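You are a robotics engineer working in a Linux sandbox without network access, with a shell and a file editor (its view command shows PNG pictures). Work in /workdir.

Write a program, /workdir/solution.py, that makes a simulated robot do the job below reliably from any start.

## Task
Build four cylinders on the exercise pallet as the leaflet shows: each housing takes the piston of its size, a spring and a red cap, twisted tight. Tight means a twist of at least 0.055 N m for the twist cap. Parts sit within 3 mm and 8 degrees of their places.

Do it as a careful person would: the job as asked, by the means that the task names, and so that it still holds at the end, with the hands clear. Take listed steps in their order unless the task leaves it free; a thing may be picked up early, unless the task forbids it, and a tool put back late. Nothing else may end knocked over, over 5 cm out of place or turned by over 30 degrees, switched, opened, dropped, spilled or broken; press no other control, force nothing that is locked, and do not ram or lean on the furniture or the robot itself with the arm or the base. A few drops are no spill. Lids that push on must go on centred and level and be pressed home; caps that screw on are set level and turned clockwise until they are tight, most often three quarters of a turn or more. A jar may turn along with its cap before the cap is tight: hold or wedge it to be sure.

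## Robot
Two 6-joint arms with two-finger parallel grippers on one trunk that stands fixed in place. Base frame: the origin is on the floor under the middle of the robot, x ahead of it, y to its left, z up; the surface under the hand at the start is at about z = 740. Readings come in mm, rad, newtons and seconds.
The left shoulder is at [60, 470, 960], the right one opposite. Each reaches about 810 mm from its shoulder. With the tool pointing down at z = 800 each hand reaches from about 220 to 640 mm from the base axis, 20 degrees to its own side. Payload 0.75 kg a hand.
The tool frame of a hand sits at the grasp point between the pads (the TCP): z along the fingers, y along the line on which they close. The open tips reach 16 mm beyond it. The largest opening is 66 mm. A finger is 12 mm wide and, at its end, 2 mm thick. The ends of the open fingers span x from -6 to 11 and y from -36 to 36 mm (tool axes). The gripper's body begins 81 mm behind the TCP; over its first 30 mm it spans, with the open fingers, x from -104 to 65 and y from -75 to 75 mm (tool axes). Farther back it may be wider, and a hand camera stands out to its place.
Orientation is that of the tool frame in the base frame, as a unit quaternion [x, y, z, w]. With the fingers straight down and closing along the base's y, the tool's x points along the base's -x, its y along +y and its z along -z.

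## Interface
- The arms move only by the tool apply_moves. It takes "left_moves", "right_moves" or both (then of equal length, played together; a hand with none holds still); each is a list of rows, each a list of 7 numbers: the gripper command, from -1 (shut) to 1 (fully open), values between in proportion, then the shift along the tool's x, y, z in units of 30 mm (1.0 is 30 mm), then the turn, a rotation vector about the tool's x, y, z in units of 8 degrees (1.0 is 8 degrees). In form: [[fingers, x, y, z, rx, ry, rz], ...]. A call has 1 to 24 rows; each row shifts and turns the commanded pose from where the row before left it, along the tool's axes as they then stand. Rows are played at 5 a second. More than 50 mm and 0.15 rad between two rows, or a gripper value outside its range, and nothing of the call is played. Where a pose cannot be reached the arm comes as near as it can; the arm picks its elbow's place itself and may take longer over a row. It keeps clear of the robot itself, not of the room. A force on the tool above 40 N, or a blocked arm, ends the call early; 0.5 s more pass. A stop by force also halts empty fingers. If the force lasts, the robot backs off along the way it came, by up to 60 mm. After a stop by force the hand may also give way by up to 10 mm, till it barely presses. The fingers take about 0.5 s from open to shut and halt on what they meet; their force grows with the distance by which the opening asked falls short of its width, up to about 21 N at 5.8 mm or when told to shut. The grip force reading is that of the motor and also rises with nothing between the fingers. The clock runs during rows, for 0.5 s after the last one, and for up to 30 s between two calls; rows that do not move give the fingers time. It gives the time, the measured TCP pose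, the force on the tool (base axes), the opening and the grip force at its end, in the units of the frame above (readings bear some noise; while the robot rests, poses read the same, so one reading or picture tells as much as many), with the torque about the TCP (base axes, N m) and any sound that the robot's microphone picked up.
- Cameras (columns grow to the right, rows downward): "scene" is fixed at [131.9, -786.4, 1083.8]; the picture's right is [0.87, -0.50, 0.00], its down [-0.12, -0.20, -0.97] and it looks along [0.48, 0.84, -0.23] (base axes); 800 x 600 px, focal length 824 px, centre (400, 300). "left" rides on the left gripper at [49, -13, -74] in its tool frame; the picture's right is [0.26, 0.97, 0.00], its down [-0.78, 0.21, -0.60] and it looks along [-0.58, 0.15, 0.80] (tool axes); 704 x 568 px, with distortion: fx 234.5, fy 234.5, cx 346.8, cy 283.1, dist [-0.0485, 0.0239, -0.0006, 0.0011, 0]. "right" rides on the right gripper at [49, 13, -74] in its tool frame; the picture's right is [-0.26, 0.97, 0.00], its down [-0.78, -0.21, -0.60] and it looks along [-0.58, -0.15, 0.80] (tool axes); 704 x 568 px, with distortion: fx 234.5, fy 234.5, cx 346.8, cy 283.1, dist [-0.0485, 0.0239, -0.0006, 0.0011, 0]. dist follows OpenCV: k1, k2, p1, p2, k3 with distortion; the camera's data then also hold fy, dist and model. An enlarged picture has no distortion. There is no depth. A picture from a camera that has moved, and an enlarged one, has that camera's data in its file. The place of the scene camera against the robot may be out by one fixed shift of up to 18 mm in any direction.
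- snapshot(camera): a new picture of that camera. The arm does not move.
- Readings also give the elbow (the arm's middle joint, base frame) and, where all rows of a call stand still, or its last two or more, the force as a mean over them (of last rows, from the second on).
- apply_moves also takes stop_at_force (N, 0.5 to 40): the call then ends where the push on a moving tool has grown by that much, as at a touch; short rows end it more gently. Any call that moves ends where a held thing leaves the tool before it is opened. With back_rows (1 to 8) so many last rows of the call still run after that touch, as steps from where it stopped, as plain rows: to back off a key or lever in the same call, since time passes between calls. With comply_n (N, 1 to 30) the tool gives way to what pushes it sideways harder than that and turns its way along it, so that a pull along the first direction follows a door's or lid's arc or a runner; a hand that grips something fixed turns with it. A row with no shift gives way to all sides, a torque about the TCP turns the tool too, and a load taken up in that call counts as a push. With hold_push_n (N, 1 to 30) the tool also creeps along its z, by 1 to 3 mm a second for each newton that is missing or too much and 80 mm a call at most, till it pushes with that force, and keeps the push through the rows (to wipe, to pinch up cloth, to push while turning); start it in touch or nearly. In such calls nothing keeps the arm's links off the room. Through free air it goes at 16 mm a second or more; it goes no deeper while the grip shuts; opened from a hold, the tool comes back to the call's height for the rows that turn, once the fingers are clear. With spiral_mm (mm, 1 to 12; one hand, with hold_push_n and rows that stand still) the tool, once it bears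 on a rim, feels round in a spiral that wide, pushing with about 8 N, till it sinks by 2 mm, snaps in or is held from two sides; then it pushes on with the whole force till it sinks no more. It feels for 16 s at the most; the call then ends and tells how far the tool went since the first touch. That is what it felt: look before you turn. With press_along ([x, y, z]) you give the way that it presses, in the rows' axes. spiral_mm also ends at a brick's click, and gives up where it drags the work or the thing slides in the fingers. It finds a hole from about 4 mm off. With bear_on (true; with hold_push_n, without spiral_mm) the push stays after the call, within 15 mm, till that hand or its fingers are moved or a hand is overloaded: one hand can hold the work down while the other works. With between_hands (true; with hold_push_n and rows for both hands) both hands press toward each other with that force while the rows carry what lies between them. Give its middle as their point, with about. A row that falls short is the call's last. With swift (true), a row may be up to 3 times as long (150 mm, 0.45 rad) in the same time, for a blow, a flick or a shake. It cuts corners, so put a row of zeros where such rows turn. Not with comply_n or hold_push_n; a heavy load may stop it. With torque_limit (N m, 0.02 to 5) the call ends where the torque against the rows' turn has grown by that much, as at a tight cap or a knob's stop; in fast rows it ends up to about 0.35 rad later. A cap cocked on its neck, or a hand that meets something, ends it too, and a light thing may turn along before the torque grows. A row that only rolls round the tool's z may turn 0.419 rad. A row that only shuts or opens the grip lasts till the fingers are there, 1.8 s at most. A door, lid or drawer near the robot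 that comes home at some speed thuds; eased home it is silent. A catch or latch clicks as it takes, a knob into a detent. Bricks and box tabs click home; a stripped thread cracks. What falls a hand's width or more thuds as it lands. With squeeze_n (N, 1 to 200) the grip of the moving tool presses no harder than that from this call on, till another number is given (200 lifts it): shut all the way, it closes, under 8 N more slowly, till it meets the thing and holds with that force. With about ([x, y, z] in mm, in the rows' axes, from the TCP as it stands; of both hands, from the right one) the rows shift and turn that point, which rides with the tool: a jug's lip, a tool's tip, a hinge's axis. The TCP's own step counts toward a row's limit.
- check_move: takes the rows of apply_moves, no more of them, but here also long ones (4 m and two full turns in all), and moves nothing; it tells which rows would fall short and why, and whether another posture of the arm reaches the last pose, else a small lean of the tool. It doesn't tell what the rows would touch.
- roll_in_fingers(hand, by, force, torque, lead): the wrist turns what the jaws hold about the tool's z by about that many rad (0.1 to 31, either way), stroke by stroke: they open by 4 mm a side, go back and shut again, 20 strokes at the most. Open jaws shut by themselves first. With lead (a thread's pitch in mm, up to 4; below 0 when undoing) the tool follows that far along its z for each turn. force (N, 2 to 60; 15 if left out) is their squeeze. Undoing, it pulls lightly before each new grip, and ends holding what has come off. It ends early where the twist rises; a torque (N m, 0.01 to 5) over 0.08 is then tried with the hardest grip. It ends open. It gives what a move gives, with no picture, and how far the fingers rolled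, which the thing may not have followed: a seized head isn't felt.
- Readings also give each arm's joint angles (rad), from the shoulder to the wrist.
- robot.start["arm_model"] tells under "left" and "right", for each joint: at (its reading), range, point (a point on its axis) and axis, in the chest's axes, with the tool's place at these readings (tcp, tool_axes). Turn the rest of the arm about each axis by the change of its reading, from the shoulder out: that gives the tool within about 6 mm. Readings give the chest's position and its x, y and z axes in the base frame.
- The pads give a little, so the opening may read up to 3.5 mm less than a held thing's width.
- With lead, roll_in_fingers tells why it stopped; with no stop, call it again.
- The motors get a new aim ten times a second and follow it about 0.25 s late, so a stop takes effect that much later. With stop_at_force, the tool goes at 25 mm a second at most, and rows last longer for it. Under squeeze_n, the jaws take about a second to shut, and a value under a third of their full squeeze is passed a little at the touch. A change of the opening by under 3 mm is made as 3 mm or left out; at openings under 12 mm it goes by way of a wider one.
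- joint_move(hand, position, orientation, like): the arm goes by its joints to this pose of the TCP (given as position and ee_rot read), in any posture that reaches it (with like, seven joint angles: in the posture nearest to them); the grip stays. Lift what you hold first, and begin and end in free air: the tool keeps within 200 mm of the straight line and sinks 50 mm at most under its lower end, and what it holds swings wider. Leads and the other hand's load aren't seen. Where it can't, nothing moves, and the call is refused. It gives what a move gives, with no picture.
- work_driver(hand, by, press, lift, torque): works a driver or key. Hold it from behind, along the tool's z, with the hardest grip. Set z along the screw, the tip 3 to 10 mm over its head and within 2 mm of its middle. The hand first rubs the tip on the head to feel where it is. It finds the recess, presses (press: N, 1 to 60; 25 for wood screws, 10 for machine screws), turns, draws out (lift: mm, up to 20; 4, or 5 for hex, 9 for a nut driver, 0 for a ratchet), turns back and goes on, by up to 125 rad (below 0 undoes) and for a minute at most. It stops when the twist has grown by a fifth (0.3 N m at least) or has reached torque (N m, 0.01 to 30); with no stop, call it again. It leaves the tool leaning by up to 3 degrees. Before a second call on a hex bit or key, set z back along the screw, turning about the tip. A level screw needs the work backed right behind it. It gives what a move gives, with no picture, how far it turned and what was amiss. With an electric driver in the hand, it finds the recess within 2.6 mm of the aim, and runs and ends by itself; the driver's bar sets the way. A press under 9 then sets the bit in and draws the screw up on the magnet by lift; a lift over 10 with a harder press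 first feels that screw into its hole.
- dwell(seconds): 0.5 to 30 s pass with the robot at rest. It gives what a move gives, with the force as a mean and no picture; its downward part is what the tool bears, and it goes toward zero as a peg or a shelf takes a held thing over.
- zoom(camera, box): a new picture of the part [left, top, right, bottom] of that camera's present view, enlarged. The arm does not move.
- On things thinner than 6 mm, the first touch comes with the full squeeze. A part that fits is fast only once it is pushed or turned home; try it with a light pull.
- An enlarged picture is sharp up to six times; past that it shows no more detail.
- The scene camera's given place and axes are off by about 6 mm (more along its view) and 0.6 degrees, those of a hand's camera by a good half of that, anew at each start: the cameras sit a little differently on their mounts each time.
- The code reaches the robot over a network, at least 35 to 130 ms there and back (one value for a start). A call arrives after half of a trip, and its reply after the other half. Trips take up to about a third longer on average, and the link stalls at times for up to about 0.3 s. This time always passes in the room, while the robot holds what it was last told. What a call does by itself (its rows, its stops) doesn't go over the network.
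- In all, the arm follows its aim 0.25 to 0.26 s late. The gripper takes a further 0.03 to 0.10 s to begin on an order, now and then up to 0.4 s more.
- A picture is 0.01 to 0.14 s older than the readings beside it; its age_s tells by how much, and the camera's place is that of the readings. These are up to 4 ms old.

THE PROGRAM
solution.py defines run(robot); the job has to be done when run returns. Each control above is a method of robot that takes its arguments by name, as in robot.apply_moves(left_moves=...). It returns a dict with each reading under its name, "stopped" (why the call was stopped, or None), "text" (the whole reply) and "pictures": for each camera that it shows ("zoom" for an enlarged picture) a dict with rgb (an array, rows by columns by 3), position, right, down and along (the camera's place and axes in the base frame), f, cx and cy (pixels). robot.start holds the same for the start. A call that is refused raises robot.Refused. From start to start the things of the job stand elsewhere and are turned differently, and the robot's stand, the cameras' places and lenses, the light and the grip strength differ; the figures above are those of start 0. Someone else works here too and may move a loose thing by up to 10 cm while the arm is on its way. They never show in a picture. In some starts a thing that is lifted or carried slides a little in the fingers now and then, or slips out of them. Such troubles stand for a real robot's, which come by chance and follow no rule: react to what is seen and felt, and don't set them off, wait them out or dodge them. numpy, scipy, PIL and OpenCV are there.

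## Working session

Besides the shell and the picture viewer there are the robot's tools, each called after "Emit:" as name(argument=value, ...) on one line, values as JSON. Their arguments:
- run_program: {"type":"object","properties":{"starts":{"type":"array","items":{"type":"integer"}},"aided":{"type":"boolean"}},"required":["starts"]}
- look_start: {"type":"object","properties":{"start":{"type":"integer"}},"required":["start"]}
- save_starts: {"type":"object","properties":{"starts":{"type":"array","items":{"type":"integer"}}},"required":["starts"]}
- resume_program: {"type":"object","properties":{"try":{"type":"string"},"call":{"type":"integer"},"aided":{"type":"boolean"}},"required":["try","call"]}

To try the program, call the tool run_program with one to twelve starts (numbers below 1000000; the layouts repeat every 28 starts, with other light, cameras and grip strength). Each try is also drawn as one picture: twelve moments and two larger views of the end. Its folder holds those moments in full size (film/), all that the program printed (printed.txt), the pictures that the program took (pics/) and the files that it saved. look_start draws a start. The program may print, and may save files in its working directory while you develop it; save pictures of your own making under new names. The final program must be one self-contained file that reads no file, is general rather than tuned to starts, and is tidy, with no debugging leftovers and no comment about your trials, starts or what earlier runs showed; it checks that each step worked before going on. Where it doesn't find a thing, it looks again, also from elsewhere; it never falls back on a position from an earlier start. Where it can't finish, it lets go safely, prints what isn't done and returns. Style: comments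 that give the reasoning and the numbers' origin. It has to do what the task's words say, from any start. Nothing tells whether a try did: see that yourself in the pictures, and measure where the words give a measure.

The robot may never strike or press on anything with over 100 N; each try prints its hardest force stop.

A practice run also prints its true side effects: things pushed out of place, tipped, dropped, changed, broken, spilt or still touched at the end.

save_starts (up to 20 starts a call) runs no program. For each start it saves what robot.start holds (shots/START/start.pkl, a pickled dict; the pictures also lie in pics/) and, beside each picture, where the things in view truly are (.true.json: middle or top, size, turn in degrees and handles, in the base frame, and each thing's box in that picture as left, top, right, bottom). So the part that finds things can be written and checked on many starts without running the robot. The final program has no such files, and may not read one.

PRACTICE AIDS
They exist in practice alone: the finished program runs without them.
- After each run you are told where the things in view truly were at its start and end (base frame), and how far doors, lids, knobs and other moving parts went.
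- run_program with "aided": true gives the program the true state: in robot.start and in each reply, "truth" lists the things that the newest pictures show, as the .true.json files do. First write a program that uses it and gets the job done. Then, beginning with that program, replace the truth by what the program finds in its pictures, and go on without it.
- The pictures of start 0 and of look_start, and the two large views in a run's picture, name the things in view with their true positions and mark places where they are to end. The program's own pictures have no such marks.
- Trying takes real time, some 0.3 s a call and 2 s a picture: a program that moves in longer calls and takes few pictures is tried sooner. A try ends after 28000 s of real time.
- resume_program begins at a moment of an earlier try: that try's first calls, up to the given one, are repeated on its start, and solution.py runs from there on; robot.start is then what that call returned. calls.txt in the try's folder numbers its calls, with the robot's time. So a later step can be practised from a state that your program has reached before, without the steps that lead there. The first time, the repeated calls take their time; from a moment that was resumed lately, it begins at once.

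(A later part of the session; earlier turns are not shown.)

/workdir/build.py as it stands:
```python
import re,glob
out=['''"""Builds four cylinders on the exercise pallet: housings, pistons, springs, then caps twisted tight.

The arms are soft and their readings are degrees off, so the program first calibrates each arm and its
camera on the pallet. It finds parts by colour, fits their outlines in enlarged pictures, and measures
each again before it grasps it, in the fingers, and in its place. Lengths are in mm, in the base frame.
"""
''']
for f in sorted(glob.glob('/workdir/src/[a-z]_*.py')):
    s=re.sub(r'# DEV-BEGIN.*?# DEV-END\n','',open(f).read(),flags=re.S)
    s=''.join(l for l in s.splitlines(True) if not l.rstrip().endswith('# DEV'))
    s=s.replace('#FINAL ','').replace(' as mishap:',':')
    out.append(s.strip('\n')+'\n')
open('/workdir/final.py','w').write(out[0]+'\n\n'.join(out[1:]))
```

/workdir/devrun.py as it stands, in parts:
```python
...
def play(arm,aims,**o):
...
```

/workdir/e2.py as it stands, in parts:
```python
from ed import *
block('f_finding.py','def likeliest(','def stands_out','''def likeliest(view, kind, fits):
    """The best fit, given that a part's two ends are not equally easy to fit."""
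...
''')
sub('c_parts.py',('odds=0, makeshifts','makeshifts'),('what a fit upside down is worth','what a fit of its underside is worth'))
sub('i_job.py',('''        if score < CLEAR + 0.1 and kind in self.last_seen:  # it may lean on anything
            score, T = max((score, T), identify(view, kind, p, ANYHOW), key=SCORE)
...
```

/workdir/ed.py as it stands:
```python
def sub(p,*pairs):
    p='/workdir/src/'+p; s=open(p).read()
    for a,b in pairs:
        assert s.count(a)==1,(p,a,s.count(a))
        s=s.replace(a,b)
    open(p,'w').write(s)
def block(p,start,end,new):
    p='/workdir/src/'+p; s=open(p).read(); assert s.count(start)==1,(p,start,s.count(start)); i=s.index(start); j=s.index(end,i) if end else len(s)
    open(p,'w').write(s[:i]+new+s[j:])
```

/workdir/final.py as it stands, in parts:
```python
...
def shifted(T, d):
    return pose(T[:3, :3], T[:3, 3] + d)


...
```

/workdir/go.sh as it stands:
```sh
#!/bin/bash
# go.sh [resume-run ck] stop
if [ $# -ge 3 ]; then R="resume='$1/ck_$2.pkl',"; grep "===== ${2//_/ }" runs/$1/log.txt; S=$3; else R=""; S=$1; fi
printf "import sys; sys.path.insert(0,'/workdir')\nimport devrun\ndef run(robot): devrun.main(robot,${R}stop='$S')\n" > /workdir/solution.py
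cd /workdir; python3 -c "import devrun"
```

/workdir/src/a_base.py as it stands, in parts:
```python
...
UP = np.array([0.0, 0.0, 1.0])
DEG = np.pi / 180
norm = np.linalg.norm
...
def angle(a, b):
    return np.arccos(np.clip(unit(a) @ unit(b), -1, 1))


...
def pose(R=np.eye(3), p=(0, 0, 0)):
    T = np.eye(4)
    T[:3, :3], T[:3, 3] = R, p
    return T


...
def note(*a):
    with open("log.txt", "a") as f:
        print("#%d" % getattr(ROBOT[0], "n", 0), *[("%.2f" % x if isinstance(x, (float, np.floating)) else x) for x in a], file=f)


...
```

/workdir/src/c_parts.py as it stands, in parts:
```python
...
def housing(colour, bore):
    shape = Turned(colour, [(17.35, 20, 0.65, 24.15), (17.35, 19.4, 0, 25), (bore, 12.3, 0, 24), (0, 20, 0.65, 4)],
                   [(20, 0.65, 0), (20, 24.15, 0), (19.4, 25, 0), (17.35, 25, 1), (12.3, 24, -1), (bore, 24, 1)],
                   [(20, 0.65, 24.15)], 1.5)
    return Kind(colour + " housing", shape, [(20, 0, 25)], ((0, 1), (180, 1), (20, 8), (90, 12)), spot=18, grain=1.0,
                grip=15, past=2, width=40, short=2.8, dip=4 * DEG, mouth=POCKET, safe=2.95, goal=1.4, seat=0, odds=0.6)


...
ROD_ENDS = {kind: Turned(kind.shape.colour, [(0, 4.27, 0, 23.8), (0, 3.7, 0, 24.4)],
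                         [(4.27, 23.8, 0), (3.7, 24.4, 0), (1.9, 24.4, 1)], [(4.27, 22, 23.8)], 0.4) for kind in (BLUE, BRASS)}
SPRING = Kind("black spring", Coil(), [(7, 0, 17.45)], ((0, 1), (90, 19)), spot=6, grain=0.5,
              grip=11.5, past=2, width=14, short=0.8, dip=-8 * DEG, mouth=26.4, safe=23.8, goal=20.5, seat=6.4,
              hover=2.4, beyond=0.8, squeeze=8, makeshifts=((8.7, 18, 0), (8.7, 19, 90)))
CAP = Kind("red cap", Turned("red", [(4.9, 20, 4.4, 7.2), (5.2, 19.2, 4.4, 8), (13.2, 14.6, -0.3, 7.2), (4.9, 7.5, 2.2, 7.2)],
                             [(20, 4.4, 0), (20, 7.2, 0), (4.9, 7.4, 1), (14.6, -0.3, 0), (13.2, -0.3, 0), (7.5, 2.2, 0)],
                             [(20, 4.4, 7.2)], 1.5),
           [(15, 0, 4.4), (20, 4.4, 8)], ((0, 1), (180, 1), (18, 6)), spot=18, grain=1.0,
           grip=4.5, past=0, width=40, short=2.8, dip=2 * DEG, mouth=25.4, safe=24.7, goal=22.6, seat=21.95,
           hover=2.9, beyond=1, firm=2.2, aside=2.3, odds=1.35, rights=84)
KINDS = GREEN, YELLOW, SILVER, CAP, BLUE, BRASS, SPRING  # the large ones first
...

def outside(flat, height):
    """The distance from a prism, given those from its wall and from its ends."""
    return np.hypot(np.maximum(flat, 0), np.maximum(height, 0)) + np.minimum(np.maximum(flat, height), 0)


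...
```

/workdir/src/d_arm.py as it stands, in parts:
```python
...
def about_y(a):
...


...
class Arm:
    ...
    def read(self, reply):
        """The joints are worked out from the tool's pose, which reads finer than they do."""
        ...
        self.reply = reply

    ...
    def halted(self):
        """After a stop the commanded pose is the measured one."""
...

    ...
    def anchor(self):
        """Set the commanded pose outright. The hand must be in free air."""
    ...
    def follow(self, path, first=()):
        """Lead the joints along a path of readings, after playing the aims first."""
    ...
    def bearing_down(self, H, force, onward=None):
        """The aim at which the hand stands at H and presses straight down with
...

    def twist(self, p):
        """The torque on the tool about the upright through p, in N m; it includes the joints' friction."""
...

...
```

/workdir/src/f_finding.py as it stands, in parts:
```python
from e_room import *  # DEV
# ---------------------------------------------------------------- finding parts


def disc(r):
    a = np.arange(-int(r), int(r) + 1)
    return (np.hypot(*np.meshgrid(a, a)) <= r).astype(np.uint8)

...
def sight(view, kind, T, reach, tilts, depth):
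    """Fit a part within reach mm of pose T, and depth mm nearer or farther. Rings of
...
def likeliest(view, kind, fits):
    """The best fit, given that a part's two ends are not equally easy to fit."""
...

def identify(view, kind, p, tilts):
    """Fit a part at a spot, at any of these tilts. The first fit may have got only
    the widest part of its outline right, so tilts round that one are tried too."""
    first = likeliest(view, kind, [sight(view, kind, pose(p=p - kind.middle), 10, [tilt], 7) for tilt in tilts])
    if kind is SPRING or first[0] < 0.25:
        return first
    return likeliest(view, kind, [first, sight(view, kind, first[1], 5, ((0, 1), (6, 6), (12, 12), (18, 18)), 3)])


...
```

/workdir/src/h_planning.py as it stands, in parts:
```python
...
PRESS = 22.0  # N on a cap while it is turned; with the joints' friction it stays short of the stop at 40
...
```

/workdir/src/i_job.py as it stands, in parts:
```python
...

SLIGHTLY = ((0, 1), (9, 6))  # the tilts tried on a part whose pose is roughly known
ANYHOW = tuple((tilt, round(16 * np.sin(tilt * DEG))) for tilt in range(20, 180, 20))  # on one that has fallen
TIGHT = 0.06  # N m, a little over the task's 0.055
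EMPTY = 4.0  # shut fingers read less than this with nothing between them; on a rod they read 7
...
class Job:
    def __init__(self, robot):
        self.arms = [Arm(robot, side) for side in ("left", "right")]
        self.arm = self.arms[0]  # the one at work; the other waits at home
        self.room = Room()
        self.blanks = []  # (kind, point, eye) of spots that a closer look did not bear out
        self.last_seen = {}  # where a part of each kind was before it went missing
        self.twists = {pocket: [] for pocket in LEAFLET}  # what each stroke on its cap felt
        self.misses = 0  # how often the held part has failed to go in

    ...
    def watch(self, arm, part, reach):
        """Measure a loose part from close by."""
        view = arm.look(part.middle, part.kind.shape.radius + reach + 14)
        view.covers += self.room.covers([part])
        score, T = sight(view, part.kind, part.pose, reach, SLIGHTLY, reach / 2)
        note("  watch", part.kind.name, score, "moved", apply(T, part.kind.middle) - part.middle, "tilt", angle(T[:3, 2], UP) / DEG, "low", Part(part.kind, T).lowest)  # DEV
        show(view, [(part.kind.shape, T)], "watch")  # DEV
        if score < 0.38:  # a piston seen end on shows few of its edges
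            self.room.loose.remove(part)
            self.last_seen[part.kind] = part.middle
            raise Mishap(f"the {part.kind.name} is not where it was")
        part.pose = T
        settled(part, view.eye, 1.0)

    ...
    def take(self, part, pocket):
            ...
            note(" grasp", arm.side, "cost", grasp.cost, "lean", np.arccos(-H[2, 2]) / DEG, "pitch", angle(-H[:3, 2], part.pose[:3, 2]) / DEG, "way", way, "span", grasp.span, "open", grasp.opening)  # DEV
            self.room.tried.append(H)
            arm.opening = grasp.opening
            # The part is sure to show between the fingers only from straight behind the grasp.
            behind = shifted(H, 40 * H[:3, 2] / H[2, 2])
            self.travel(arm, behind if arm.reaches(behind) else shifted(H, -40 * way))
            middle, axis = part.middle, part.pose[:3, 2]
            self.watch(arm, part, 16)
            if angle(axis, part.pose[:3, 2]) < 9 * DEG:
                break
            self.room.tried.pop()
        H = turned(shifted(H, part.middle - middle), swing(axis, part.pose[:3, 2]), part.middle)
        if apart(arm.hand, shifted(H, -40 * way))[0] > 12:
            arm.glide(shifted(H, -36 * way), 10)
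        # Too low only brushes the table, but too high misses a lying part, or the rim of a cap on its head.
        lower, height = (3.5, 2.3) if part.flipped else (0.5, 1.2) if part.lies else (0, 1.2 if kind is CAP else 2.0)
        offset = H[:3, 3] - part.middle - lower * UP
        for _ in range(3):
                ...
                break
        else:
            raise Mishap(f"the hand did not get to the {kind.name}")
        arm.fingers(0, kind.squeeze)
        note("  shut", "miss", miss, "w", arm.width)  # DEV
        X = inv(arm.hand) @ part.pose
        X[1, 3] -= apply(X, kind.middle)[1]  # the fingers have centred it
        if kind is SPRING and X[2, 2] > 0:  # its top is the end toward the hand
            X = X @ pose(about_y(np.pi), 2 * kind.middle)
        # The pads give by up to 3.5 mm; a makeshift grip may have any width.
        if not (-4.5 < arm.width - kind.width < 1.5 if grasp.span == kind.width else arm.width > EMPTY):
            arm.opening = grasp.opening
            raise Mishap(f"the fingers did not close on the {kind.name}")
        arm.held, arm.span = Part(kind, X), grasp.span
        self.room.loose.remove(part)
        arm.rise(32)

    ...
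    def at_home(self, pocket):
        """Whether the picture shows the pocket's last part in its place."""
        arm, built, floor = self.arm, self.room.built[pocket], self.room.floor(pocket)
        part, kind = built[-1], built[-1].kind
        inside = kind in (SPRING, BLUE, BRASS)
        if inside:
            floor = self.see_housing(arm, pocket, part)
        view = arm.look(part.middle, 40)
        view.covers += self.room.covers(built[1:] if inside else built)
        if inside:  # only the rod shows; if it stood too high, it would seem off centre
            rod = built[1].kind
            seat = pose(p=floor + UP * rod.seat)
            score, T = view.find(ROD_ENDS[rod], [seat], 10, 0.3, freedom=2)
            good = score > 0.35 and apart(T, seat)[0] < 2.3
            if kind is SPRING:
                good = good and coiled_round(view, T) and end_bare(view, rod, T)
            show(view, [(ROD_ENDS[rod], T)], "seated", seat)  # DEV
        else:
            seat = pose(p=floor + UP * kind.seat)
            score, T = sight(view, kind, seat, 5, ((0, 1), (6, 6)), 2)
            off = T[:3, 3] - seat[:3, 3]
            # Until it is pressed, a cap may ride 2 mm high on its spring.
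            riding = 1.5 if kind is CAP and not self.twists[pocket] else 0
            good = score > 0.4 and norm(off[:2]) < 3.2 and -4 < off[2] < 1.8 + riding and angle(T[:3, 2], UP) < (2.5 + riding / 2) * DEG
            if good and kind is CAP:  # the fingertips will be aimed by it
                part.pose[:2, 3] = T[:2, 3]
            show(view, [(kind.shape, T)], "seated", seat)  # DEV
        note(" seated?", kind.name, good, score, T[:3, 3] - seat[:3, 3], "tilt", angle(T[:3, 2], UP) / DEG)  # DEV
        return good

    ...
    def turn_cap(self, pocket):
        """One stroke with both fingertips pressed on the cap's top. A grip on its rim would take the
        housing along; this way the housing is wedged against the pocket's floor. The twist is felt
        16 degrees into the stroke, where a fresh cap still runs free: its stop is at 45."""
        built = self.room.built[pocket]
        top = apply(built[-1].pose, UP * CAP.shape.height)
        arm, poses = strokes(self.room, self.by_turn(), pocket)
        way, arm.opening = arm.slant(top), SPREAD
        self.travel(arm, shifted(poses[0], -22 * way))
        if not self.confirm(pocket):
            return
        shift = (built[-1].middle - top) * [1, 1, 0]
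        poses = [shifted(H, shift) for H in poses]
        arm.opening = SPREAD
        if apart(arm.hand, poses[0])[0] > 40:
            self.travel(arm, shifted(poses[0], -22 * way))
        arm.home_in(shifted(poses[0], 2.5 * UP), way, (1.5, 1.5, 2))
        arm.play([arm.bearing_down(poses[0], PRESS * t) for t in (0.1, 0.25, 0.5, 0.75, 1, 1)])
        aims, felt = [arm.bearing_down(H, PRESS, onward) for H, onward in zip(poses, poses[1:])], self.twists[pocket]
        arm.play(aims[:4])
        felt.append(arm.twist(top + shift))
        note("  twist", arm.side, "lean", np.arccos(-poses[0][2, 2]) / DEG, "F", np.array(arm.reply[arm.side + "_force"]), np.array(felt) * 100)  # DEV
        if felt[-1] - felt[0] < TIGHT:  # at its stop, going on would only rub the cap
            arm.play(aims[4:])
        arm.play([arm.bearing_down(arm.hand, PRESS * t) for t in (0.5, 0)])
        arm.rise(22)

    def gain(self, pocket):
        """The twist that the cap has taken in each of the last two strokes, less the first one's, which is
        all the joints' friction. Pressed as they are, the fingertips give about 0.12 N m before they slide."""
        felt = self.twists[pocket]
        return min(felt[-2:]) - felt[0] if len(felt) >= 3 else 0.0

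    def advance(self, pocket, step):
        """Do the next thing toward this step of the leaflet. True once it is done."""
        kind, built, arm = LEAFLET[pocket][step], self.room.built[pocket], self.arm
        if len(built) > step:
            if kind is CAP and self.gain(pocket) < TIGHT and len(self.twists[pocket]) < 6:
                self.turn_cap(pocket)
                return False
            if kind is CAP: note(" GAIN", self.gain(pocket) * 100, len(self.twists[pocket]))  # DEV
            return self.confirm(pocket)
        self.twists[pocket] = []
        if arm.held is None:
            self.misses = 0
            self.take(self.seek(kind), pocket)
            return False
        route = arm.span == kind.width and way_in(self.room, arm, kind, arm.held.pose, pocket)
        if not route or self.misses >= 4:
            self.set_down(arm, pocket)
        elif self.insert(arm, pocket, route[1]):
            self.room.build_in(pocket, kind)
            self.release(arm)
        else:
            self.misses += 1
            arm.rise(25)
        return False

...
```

```bash
cd /workdir && cp -r src src_bak_062 && python3 - <<'E'
from ed import *
sub('c_parts.py',
 ("grip=4.5, past=0, width=40","grip=3.4, past=0, width=40"),
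 ("firm=2.2, aside=2.3","firm=2.2, aside=5"),
 ("seat=0, odds=0.6)","seat=0, odds=0.74)"))
sub('f_finding.py',
 ('''def identify(view, kind, p, tilts):''','''def either_end(view, kind, fit):
    """The fit, or the same end for end: a housing or a cap has much the same outline both ways."""
    if kind is SPRING or kind in ROD_ENDS:
        return fit
    return likeliest(view, kind, [fit, sight(view, kind, end_for_end(kind, fit[1]), 5, SLIGHTLY, 3)])


def identify(view, kind, p, tilts):'''),
 ('''    return likeliest(view, kind, [first, sight(view, kind, first[1], 5, ((0, 1), (6, 6), (12, 12), (18, 18)), 3)])
''','''    second = sight(view, kind, first[1], 5, ((0, 1), (6, 6), (12, 12), (18, 18)), 3)
    return either_end(view, kind, likeliest(view, kind, [first, second]))
'''),
 ('''# ---------------------------------------------------------------- finding parts

''','''# ---------------------------------------------------------------- finding parts

SLIGHTLY = ((0, 1), (9, 6))  # the tilts tried on a part whose pose is roughly known
ANYHOW = tuple((tilt, round(16 * np.sin(tilt * DEG))) for tilt in range(20, 180, 20))  # on one that has fallen

'''))
sub('c_parts.py',
 ('''def outside(flat, height):''','''def end_for_end(kind, T):
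    return T @ pose(np.diag([-1, 1, -1]), 2 * kind.middle)


def outside(flat, height):'''))
sub('i_job.py',
 ('''SLIGHTLY = ((0, 1), (9, 6))  # the tilts tried on a part whose pose is roughly known
ANYHOW = tuple((tilt, round(16 * np.sin(tilt * DEG))) for tilt in range(20, 180, 20))  # on one that has fallen
''',''),
 ("X = X @ pose(about_y(np.pi), 2 * kind.middle)","X = end_for_end(kind, X)"),
 ('''        score, T = sight(view, part.kind, part.pose, reach, SLIGHTLY, reach / 2)
''','''        score, T = sight(view, part.kind, part.pose, reach, SLIGHTLY, reach / 2)
        if score < 0.7:
            score, T = either_end(view, part.kind, (score, T))
'''),
 ("            if angle(axis, part.pose[:3, 2]) < 9 * DEG:\n","            if angle(axis, part.pose[:3, 2]) < 9 * DEG and norm(part.middle - middle) < 6:\n"),
 ('''        self.misses = 0  # how often''','''        self.pressed = set()  # the pockets whose cap has been pressed down
        self.misses = 0  # how often'''),
 ('''            # Until it is pressed, a cap may ride 2 mm high on its spring.
            riding = 1.5 if kind is CAP and not self.twists[pocket] else 0
            good = score > 0.4 and norm(off[:2]) < 3.2 and -4 < off[2] < 1.8 + riding and angle(T[:3, 2], UP) < (2.5 + riding / 2) * DEG
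            if good and kind is CAP:  # the fingertips will be aimed by it
                part.pose[:2, 3] = T[:2, 3]
''','''            # Until it is pressed, a cap may ride 2 mm high, or 5 degrees aslant.
            high, aslant = (3.5, 6.5 * DEG) if kind is CAP and pocket not in self.pressed else (1.8, LEVEL)
            good = score > 0.4 and norm(off[:2]) < 3.2 and -4 < off[2] < high and angle(T[:3, 2], UP) < aslant
            if good and kind is CAP:  # the fingertips will be aimed by it
                part.pose = pose(T[:3, :3], [*T[:2, 3], seat[2, 3]])
'''),
 ('''TIGHT = 0.06 ''','''LEVEL = 2.5 * DEG  # a seated part measures within 1 degree of upright, one that rests on a rim 4 or more
TIGHT = 0.06 '''),
 ('''        aims, felt = [arm.bearing_down(H, PRESS, onward) for H, onward in zip(poses, poses[1:])], self.twists[pocket]
        arm.play(aims[:4])
        felt.append(arm.twist(top + shift))
        note("  twist", arm.side, "lean", np.arccos(-poses[0][2, 2]) / DEG, "F", np.array(arm.reply[arm.side + "_force"]), np.array(felt) * 100)  # DEV
        if felt[-1] - felt[0] < TIGHT:  # at its stop, going on would only rub the cap
            arm.play(aims[4:])
''','''        self.pressed.add(pocket)
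        if angle(built[-1].pose[:3, 2], UP) < LEVEL:  # a cap that sat aslant is only pressed, and then looked at again
            aims, felt = [arm.bearing_down(H, PRESS, onward) for H, onward in zip(poses, poses[1:])], self.twists[pocket]
            arm.play(aims[:4])
            felt.append(arm.twist(top + shift))
            note("  twist", arm.side, "lean", np.arccos(-poses[0][2, 2]) / DEG, "F", np.array(arm.reply[arm.side + "_force"]), np.array(felt) * 100)  # DEV
            if felt[-1] - min(felt) < TIGHT:  # at its stop, going on would only rub the cap
                arm.play(aims[4:])
'''),
 ('''less the first one's, which is
        all the joints' friction.''','''less the least before them, which is
        all the joints' friction.'''),
 ("return min(felt[-2:]) - felt[0] if","return min(felt[-2:]) - min(felt[:-2]) if"),
 ('''        self.twists[pocket] = []
        if arm.held is None:''','''        self.twists[pocket] = []
        self.pressed.discard(pocket)
        if arm.held is None:'''))
E
grep -n "twist" runs/062_start297/log.txt | cut -c1-150; grep -n "Refused\|refused" -r runs/05*/log.txt runs/06*/log.txt | head; grep -h MISHAP runs/05*/log.txt runs/06*/log.txt | cut -d' ' -f2- | sed 's/[0-9.]\+/N/g' | cut -c1-110 | sort | uniq -c | sort -rn | head -20; cat devrun.py
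```

```text
532:#678   twist left lean 20.00 F [ 8.1 -4.4 22.6] [7.4]
537:#687   twist left lean 20.00 F [ 5.  -3.5 22.9] [ 7.4 15.5]
542:#695   twist left lean 20.00 F [ 4.5 -2.7 23.5] [ 7.4 15.5 19.4]
576:#732   twist left lean 30.00 F [ 5.2 -5.  23.8] [7.8]
581:#741   twist left lean 30.00 F [ 4.1 -4.8 23.9] [ 7.8 16.8]
587:#750   twist left lean 30.00 F [ 2.5 -3.2 24.2] [ 7.8 16.8 19. ]
622:#788   twist right lean 45.00 F [ 5.4  7.6 23.3] [10.8]
628:#798   twist right lean 45.00 F [ 5.5  5.  22.5] [10.8 16.6]
633:#807   twist right lean 45.00 F [ 3.9  2.3 24.6] [10.8 16.6 25.6]
638:#815   twist right lean 45.00 F [ 4.1  5.  25.1] [10.8 16.6 25.6 22.9]
675:#855   twist right lean 30.00 F [ 5.1  6.7 23.3] [8.3]
680:#864   twist right lean 30.00 F [-0.7 -1.9 22.7] [8.3 4.9]
685:#873   twist right lean 30.00 F [ 4.6  5.  23.9] [ 8.3  4.9 13.7]
690:#882   twist right lean 30.00 F [ 3.4  3.8 25.2] [ 8.3  4.9 13.7 16.7]
695:#890   twist right lean 30.00 F [ 3.7  4.  25.6] [ 8.3  4.9 13.7 16.7 13.1]
700:#899   twist right lean 30.00 F [ 4.   3.2 25.6] [ 8.3  4.9 13.7 16.7 13.1 16.9]
runs/063_start306/log.txt:98:    raise Refused(got["refused"])
runs/063_start306/log.txt:99:Refused: it found no way there; nothing moved
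    164 MISHAP no way to grasp the brass piston
     60 MISHAP chaos: the held thing left the tool
     43 MISHAP no way to grasp the black spring
     18 MISHAP no way to grasp the red cap
     18 MISHAP no way to grasp the blue piston
     13 RES MISHAP the arm fell short
     13 MISHAP no way to grasp the silver housing
     11 MISHAP the brass piston is not where it was
      8 MISHAP the arm fell short
      7 MISHAP the black spring is not where it was
      6 MISHAP the red cap is not where it was
      6 MISHAP stopped in row N (right hand): the held thing left the tool; the commanded pose is now the measured one
      4 MISHAP the hand did not get to the brass piston
      4 MISHAP the fingers did not close on the brass piston
      4 MISHAP stopped in row N (left hand): the force on the tool passed its limit at N N (the readings are from afte
      2 RES MISHAP stopped in row N (right hand): the held thing left the tool; the commanded pose is now the measured
      2 MISHAP the silver housing is not where it was
      2 MISHAP the fingers did not close on the blue piston
      2 MISHAP the blue piston is not where it was
      2 MISHAP stopped in row N (right hand): the force on the tool passed its limit at N N (the readings are from aft
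# dev harness
import sys; sys.path.insert(0,'/workdir/src')
import pickle,os,glob,json,time,traceback
import a_base
from i_job import *
import c_parts
TIMES=[]
SHAPES={**{k.name:k.shape for k in KINDS},**{k.name+' bulk':k.bulk for k in KINDS},'pallet':PALLET,'blue end':ROD_ENDS[BLUE],'brass end':ROD_ENDS[BRASS]}
a_base.NAMES.update({id(S):n for n,S in SHAPES.items()})
KIND={k.name:k for k in KINDS}
def loadview(path):
    d=np.load(path); covers,items,extra=pickle.loads(d['rest'].tobytes())
    v=View(dict(rgb=cv2.imdecode(d['png'],1),f=float(d['f']),cx=d['centre'][0]+.5,cy=d['centre'][1]+.5),d['camera'],d['table'])
    v.covers=[(SHAPES[n] if isinstance(n,str) else Fingers(n),T) for n,T in covers]
    return v,items,extra
class Counted:
    def __init__(s,robot,n=0): s.__dict__.update(r=robot,n=n,start=robot.start,Refused=robot.Refused)
    def __getattr__(s,name):
        if name.startswith('__'): raise AttributeError(name)
        def f(**k):
            if s.n>LIMIT[0]: raise Stop()
            s.n+=1; t=time.time(); r=getattr(s.r,name)(**k); rows=len(k.get('left_moves',k.get('right_moves',[])))
            TIMES.append((name,rows,time.time()-t,len(r.get('pictures',{}))))
            if r.get('stopped'): note('STOPPED',r['stopped'])
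            if 'truth' in r and name=='zoom': TRUTH[0]=r['truth']
            if r.get('sound'): note('SOUND',r['sound'])
            return r
        return f
    def __getstate__(s): return {'n':s.n}
    def __setstate__(s,d): s.__dict__.update(d)
TRUTH=[None]
_note=a_base.note
def true_line(near):
    T=TRUTH[0]
    if T is None: return ''
    things=T['things'] if isinstance(T,dict) else T
    D={t['name'].split()[-1]:t for t in things if norm(np.array(t['centre'][:2])-near[:2])<30}
    s=' '.join(f"{k}{np.array(t['centre'][:2],int)} t{t['tilt']} z{np.array(t['foot_top_z'],int)}" for k,t in D.items() if k in('cap','housing'))
    return s+(' yaw %d REL %d'%(D['housing']['yaw'],(D['cap']['yaw']-D['housing']['yaw'])%360) if 'cap' in D and 'housing' in D else '')
_look=Arm.look
def look(arm,point=None,half=None):
    v=_look(arm,point,half)
    if point is not None and TRUTH[0] is not None and 800<point[2]<830:
        s=true_line(np.array(point))
        if 'REL' in s: note('      TRUE',s)
    return v
Arm.look=look
class Stop(BaseException): pass
class Pk(pickle.Pickler):
    def persistent_id(s,o): return o.name if isinstance(o,Kind) else None
class Un(pickle.Unpickler):
    def find_class(s,m,n): return super().find_class('i_job' if n=='Part' else m,n)
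    def persistent_load(s,n): return [k for k in KINDS if k.name==n][0]
STOP=[None]; LIMIT=[10**6]; BUDGET=[170]; T0=time.time()
def checkpoint(job,name):
    rb=job.arms[0].robot
    for a in job.arms: a.reply={k:v for k,v in a.reply.items() if k!='pictures'}
    with open(f"ck_{name.replace(' ','_')}.pkl",'wb') as f: Pk(f).dump(job)
    note('=====',name,'t',int(job.arm.reply['time_s']),'real',int(time.time()-T0))
    LIMIT[0]=rb.n+BUDGET[0]
    if STOP[0] and name.startswith(STOP[0]): raise Stop()
Job.checkpoint=checkpoint
def load(path):
    return Un(open(path if path.startswith('/') else '/workdir/runs/'+path,'rb')).load()
def start_no(): return int(os.getcwd().split('start')[-1].split('_')[0])
def main(robot,resume=None,stop=None,work=None):
    STOP[0]=stop
    if resume:
        job=load(resume); rb=job.arms[0].robot; rb.__dict__.update(r=robot,start=robot.start,Refused=robot.Refused)
    else:
        rb=Counted(robot); job=Job(rb)
    a_base.ROBOT[0]=rb
    try:
        (work or Job.work)(job); job.leave(); job.report(); print('DONE')
    except Stop: print('stop')
    except Exception:
        e=traceback.format_exc(); note(e); print(e[-200:])
    for n in {t[0] for t in TIMES}: note(n,len([t for t in TIMES if t[0]==n]),'rows',sum(t[1] for t in TIMES if t[0]==n),'time',sum(t[2] for t in TIMES if t[0]==n))
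    note('cpu',time.process_time())
    print('calls',rb.n,'real',int(time.time()-T0))
# ---- chaos: drop the held part somewhere on its way, to practise the recovery
CHAOS={'p':0,'left':0,'kinds':None,'rng':None}
_play=Arm.play
def play(arm,aims,**o):
    C=CHAOS
    if arm.held and C['left']>0 and len(aims)>6 and (C['kinds'] is None or arm.held.kind.name.split()[-1] in C['kinds']) and C['rng'].random()<C['p']:
        C['left']-=1; k=int(C['rng'].integers(4,len(aims)))
        _play(arm,aims[:k],**o); op=arm.opening
        note('CHAOS drop',arm.held.kind.name,arm.load.middle)
        arm.opening=min(66,arm.span+10); _play(arm,[arm.aim]*3); arm.opening=op; _play(arm,[arm.aim]*4)
        arm.reply['stopped']='chaos: the held thing left the tool'
        raise Mishap(arm.reply['stopped'])
    return _play(arm,aims,**o)
Arm.play=play
def chaos(p,left,kinds=None,seed=0):
    CHAOS.update(p=p,left=left,kinds=kinds,rng=np.random.default_rng(start_no()+seed)); BUDGET[0]=300
```

```bash
cd /workdir && sed -n 60,100p runs/063_start306/log.txt | cut -c1-190; grep -h "fell short" -B3 -A4 runs/06[02]*/log.txt | cut -c1-170 | head -60
```

```text
    arm.follow(path)
    ~~~~~~~~~~^^^^^^
  File "/workdir/src/d_arm.py", line 169, in follow
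    self.play(aims + aims[-1:])
    ~~~~~~~~~^^^^^^^^^^^^^^^^^^
  File "/workdir/devrun.py", line 93, in play
    return _play(arm,aims,**o)
  File "/workdir/src/d_arm.py", line 137, in play
    self.fall_short()
    ~~~~~~~~~~~~~~~^^
  File "/workdir/src/d_arm.py", line 150, in fall_short
    raise Mishap("the arm fell short")
d_arm.Mishap: the arm fell short

During handling of the above exception, another exception occurred:

Traceback (most recent call last):
  File "/workdir/devrun.py", line 74, in main
    (work or Job.work)(job); job.leave(); job.report(); print('DONE')
    ~~~~~~~~~~~~~~~~~~^^^^^
  File "/workdir/x3.py", line 31, in work
    note('RES MISHAP',e); job.recover()
                          ~~~~~~~~~~~^^
  File "/workdir/src/i_job.py", line 62, in recover
    arm.anchor()
    ~~~~~~~~~~^^
  File "/workdir/src/d_arm.py", line 155, in anchor
    self.read(self.robot.joint_move(hand=self.side, position=self.aim[:3, 3].tolist(), orientation=quaternion.tolist(),
              ~~~~~~~~~~~~~~~~~~~~~^^^^^^^^^^^^^^^^^^^^^^^^^^^^^^^^^^^^^^^^^^^^^^^^^^^^^^^^^^^^^^^^^^^^^^^^^^^^^^^^^^^^
  File "/workdir/devrun.py", line 22, in f
    s.n+=1; t=time.time(); r=getattr(s.r,name)(**k); rows=len(k.get('left_moves',k.get('right_moves',[])))
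                             ~~~~~~~~~~~~~~~~~^^^^^
Refused: it found no way there; nothing moved

#244  grasp left cost 19.45 lean 27.39 pitch 70.00 way [ 0.2 -0.2 -1. ] span 8.50 open 24.50
#244   travel left [313.3  10.3 785.1] lift 0 rows 20 q [-1.2  0.9  1.2  0.4  1.3  1.2]
#246   watch brass piston 0.68 moved [-1.2 -1.1  0.4] tilt 100.90 low 740.51
#248 MISHAP the arm fell short
#251   travel left [360.6  46.6 904.1] lift 0 rows 21 q [-0.9  0.5  1.3 -0.1  1.1  0. ]
#254   recognise brass piston 0.66 [335.7  22.2 745.3] tilt 99.74 low 739.04 tint 0.93
#254   travel left [339.7  32.9 904.1] lift 0 rows 2 q [-1.   0.5  1.3 -0.1  1.1  0. ]
#257   recognise brass piston 0.71 [336.1  21.1 742.5] tilt 97.33 low 735.77 tint 0.97
--
#515   twist left lean 30.00 drift [-3.1  1.3 -2.4] F 24.90 [ 3.1 13.3 18.6  6.1]
#516   travel left [561.8  68.4 843.3] lift 0 rows 12 q [-0.8  0.8  1.   0.4  0.8 -0.6]
#517 LAG left 36.95 0.07
#517 MISHAP the arm fell short
#519   travel left [561.8  68.4 843.3] lift 0 rows 3 q [-0.8  0.8  1.   0.4  0.8 -0.6]
#521       TRUE housing[577  68] t0 z[789 814] cap[577  68] t0 z[810 818] yaw -28 REL 237
#521  seated? red cap True 0.82 [ 0.9 -1.3  1.3] tilt 0.95
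#523     home [-5.1 -1.3 -1. ]
--
#188   watch brass piston 0.52 moved [-1.  -0.  -0.7] tilt 109.93 low 737.53
#188  grasp left cost 23.52 lean 39.93 pitch 70.00 way [-0. -0. -1.] span 8.50 open 24.50
#188   travel left [302.8   5.1 784.9] lift 0 rows 3 q [-1.3  1.   0.9  0.6  1.5  1. ]
#189 MISHAP the arm fell short
#192   travel left [337.1  43.9 906. ] lift 0 rows 19 q [-1.   0.5  1.4  0.   1.1 -0. ]
#195   recognise brass piston 0.69 [334.3  26.6 739.1] tilt 95.81 low 732.34 out True
#195  grasp right cost 22.73 lean 5.81 pitch 90.00 way [ 0.1  0.6 -1. ] span 8.50 open 24.50
#195   travel left [330. 329. 900.] lift 0 rows 13 q [-0.5 -0.1  2.1  0.   1.1 -0.5]
--
#126   recognise green housing 0.75 [394.5 386.2 760.9] tilt 90.28 low 740.84 out True
#126  grasp left cost 7.93 lean 45.28 pitch 45.00 way [ 0.6  0.  -1. ] span 40 open 56
#126   travel left [352.3 384.7 799.6] lift 0 rows 34 q [-0.6  0.2  2.8  2.4  0.6  0.2]
#128 MISHAP the arm fell short
#131   travel left [444.9 403.1 905.2] lift 0 rows 32 q [-0.2  0.1  1.9  0.1  0.9  0.1]
#134   travel left [623.2 455.  905.2] lift 0 rows 9 q [-0.1  0.7  1.1  0.1  1.2  0.1]
#137   recognise green housing 0.70 [627.2 442.4 762.6] tilt 0.41 low 749.95 out True
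#137  grasp left cost 0.24 lean 20.00 pitch 20.00 way [ 0.6  0.2 -1. ] span 40 open 56
```

```bash
cd /workdir && python3 - <<'E'
from ed import *
block('d_arm.py','    def anchor(self):','    def follow(self','''    def anchor(self):
        """Set the commanded pose outright, in free air. Close to the trunk that is refused, so poses ahead and above are tried too."""
        quaternion = Rotation.from_matrix(self.aim[:3, :3]).as_quat().tolist()
        for aim in [shifted(self.aim, [away, 0, away]) for away in (0, 40, 80)]:
            if self.adrift:
                with suppress(self.robot.Refused):
                    self.read(self.robot.joint_move(hand=self.side, position=aim[:3, 3].tolist(), orientation=quaternion,
                                                    like=self.reply[self.side + "_joint angles"]))
                    self.aim, self.adrift = aim, False
                    if self.reply["stopped"]:
                        self.halted()

''')
E
./go.sh zzz; python3 build.py; python3 -m pyflakes final.py 2>&1 | head; wc final.py
```

```text
python3.13: No module named pyflakes
 1862 12707 92091 final.py
```

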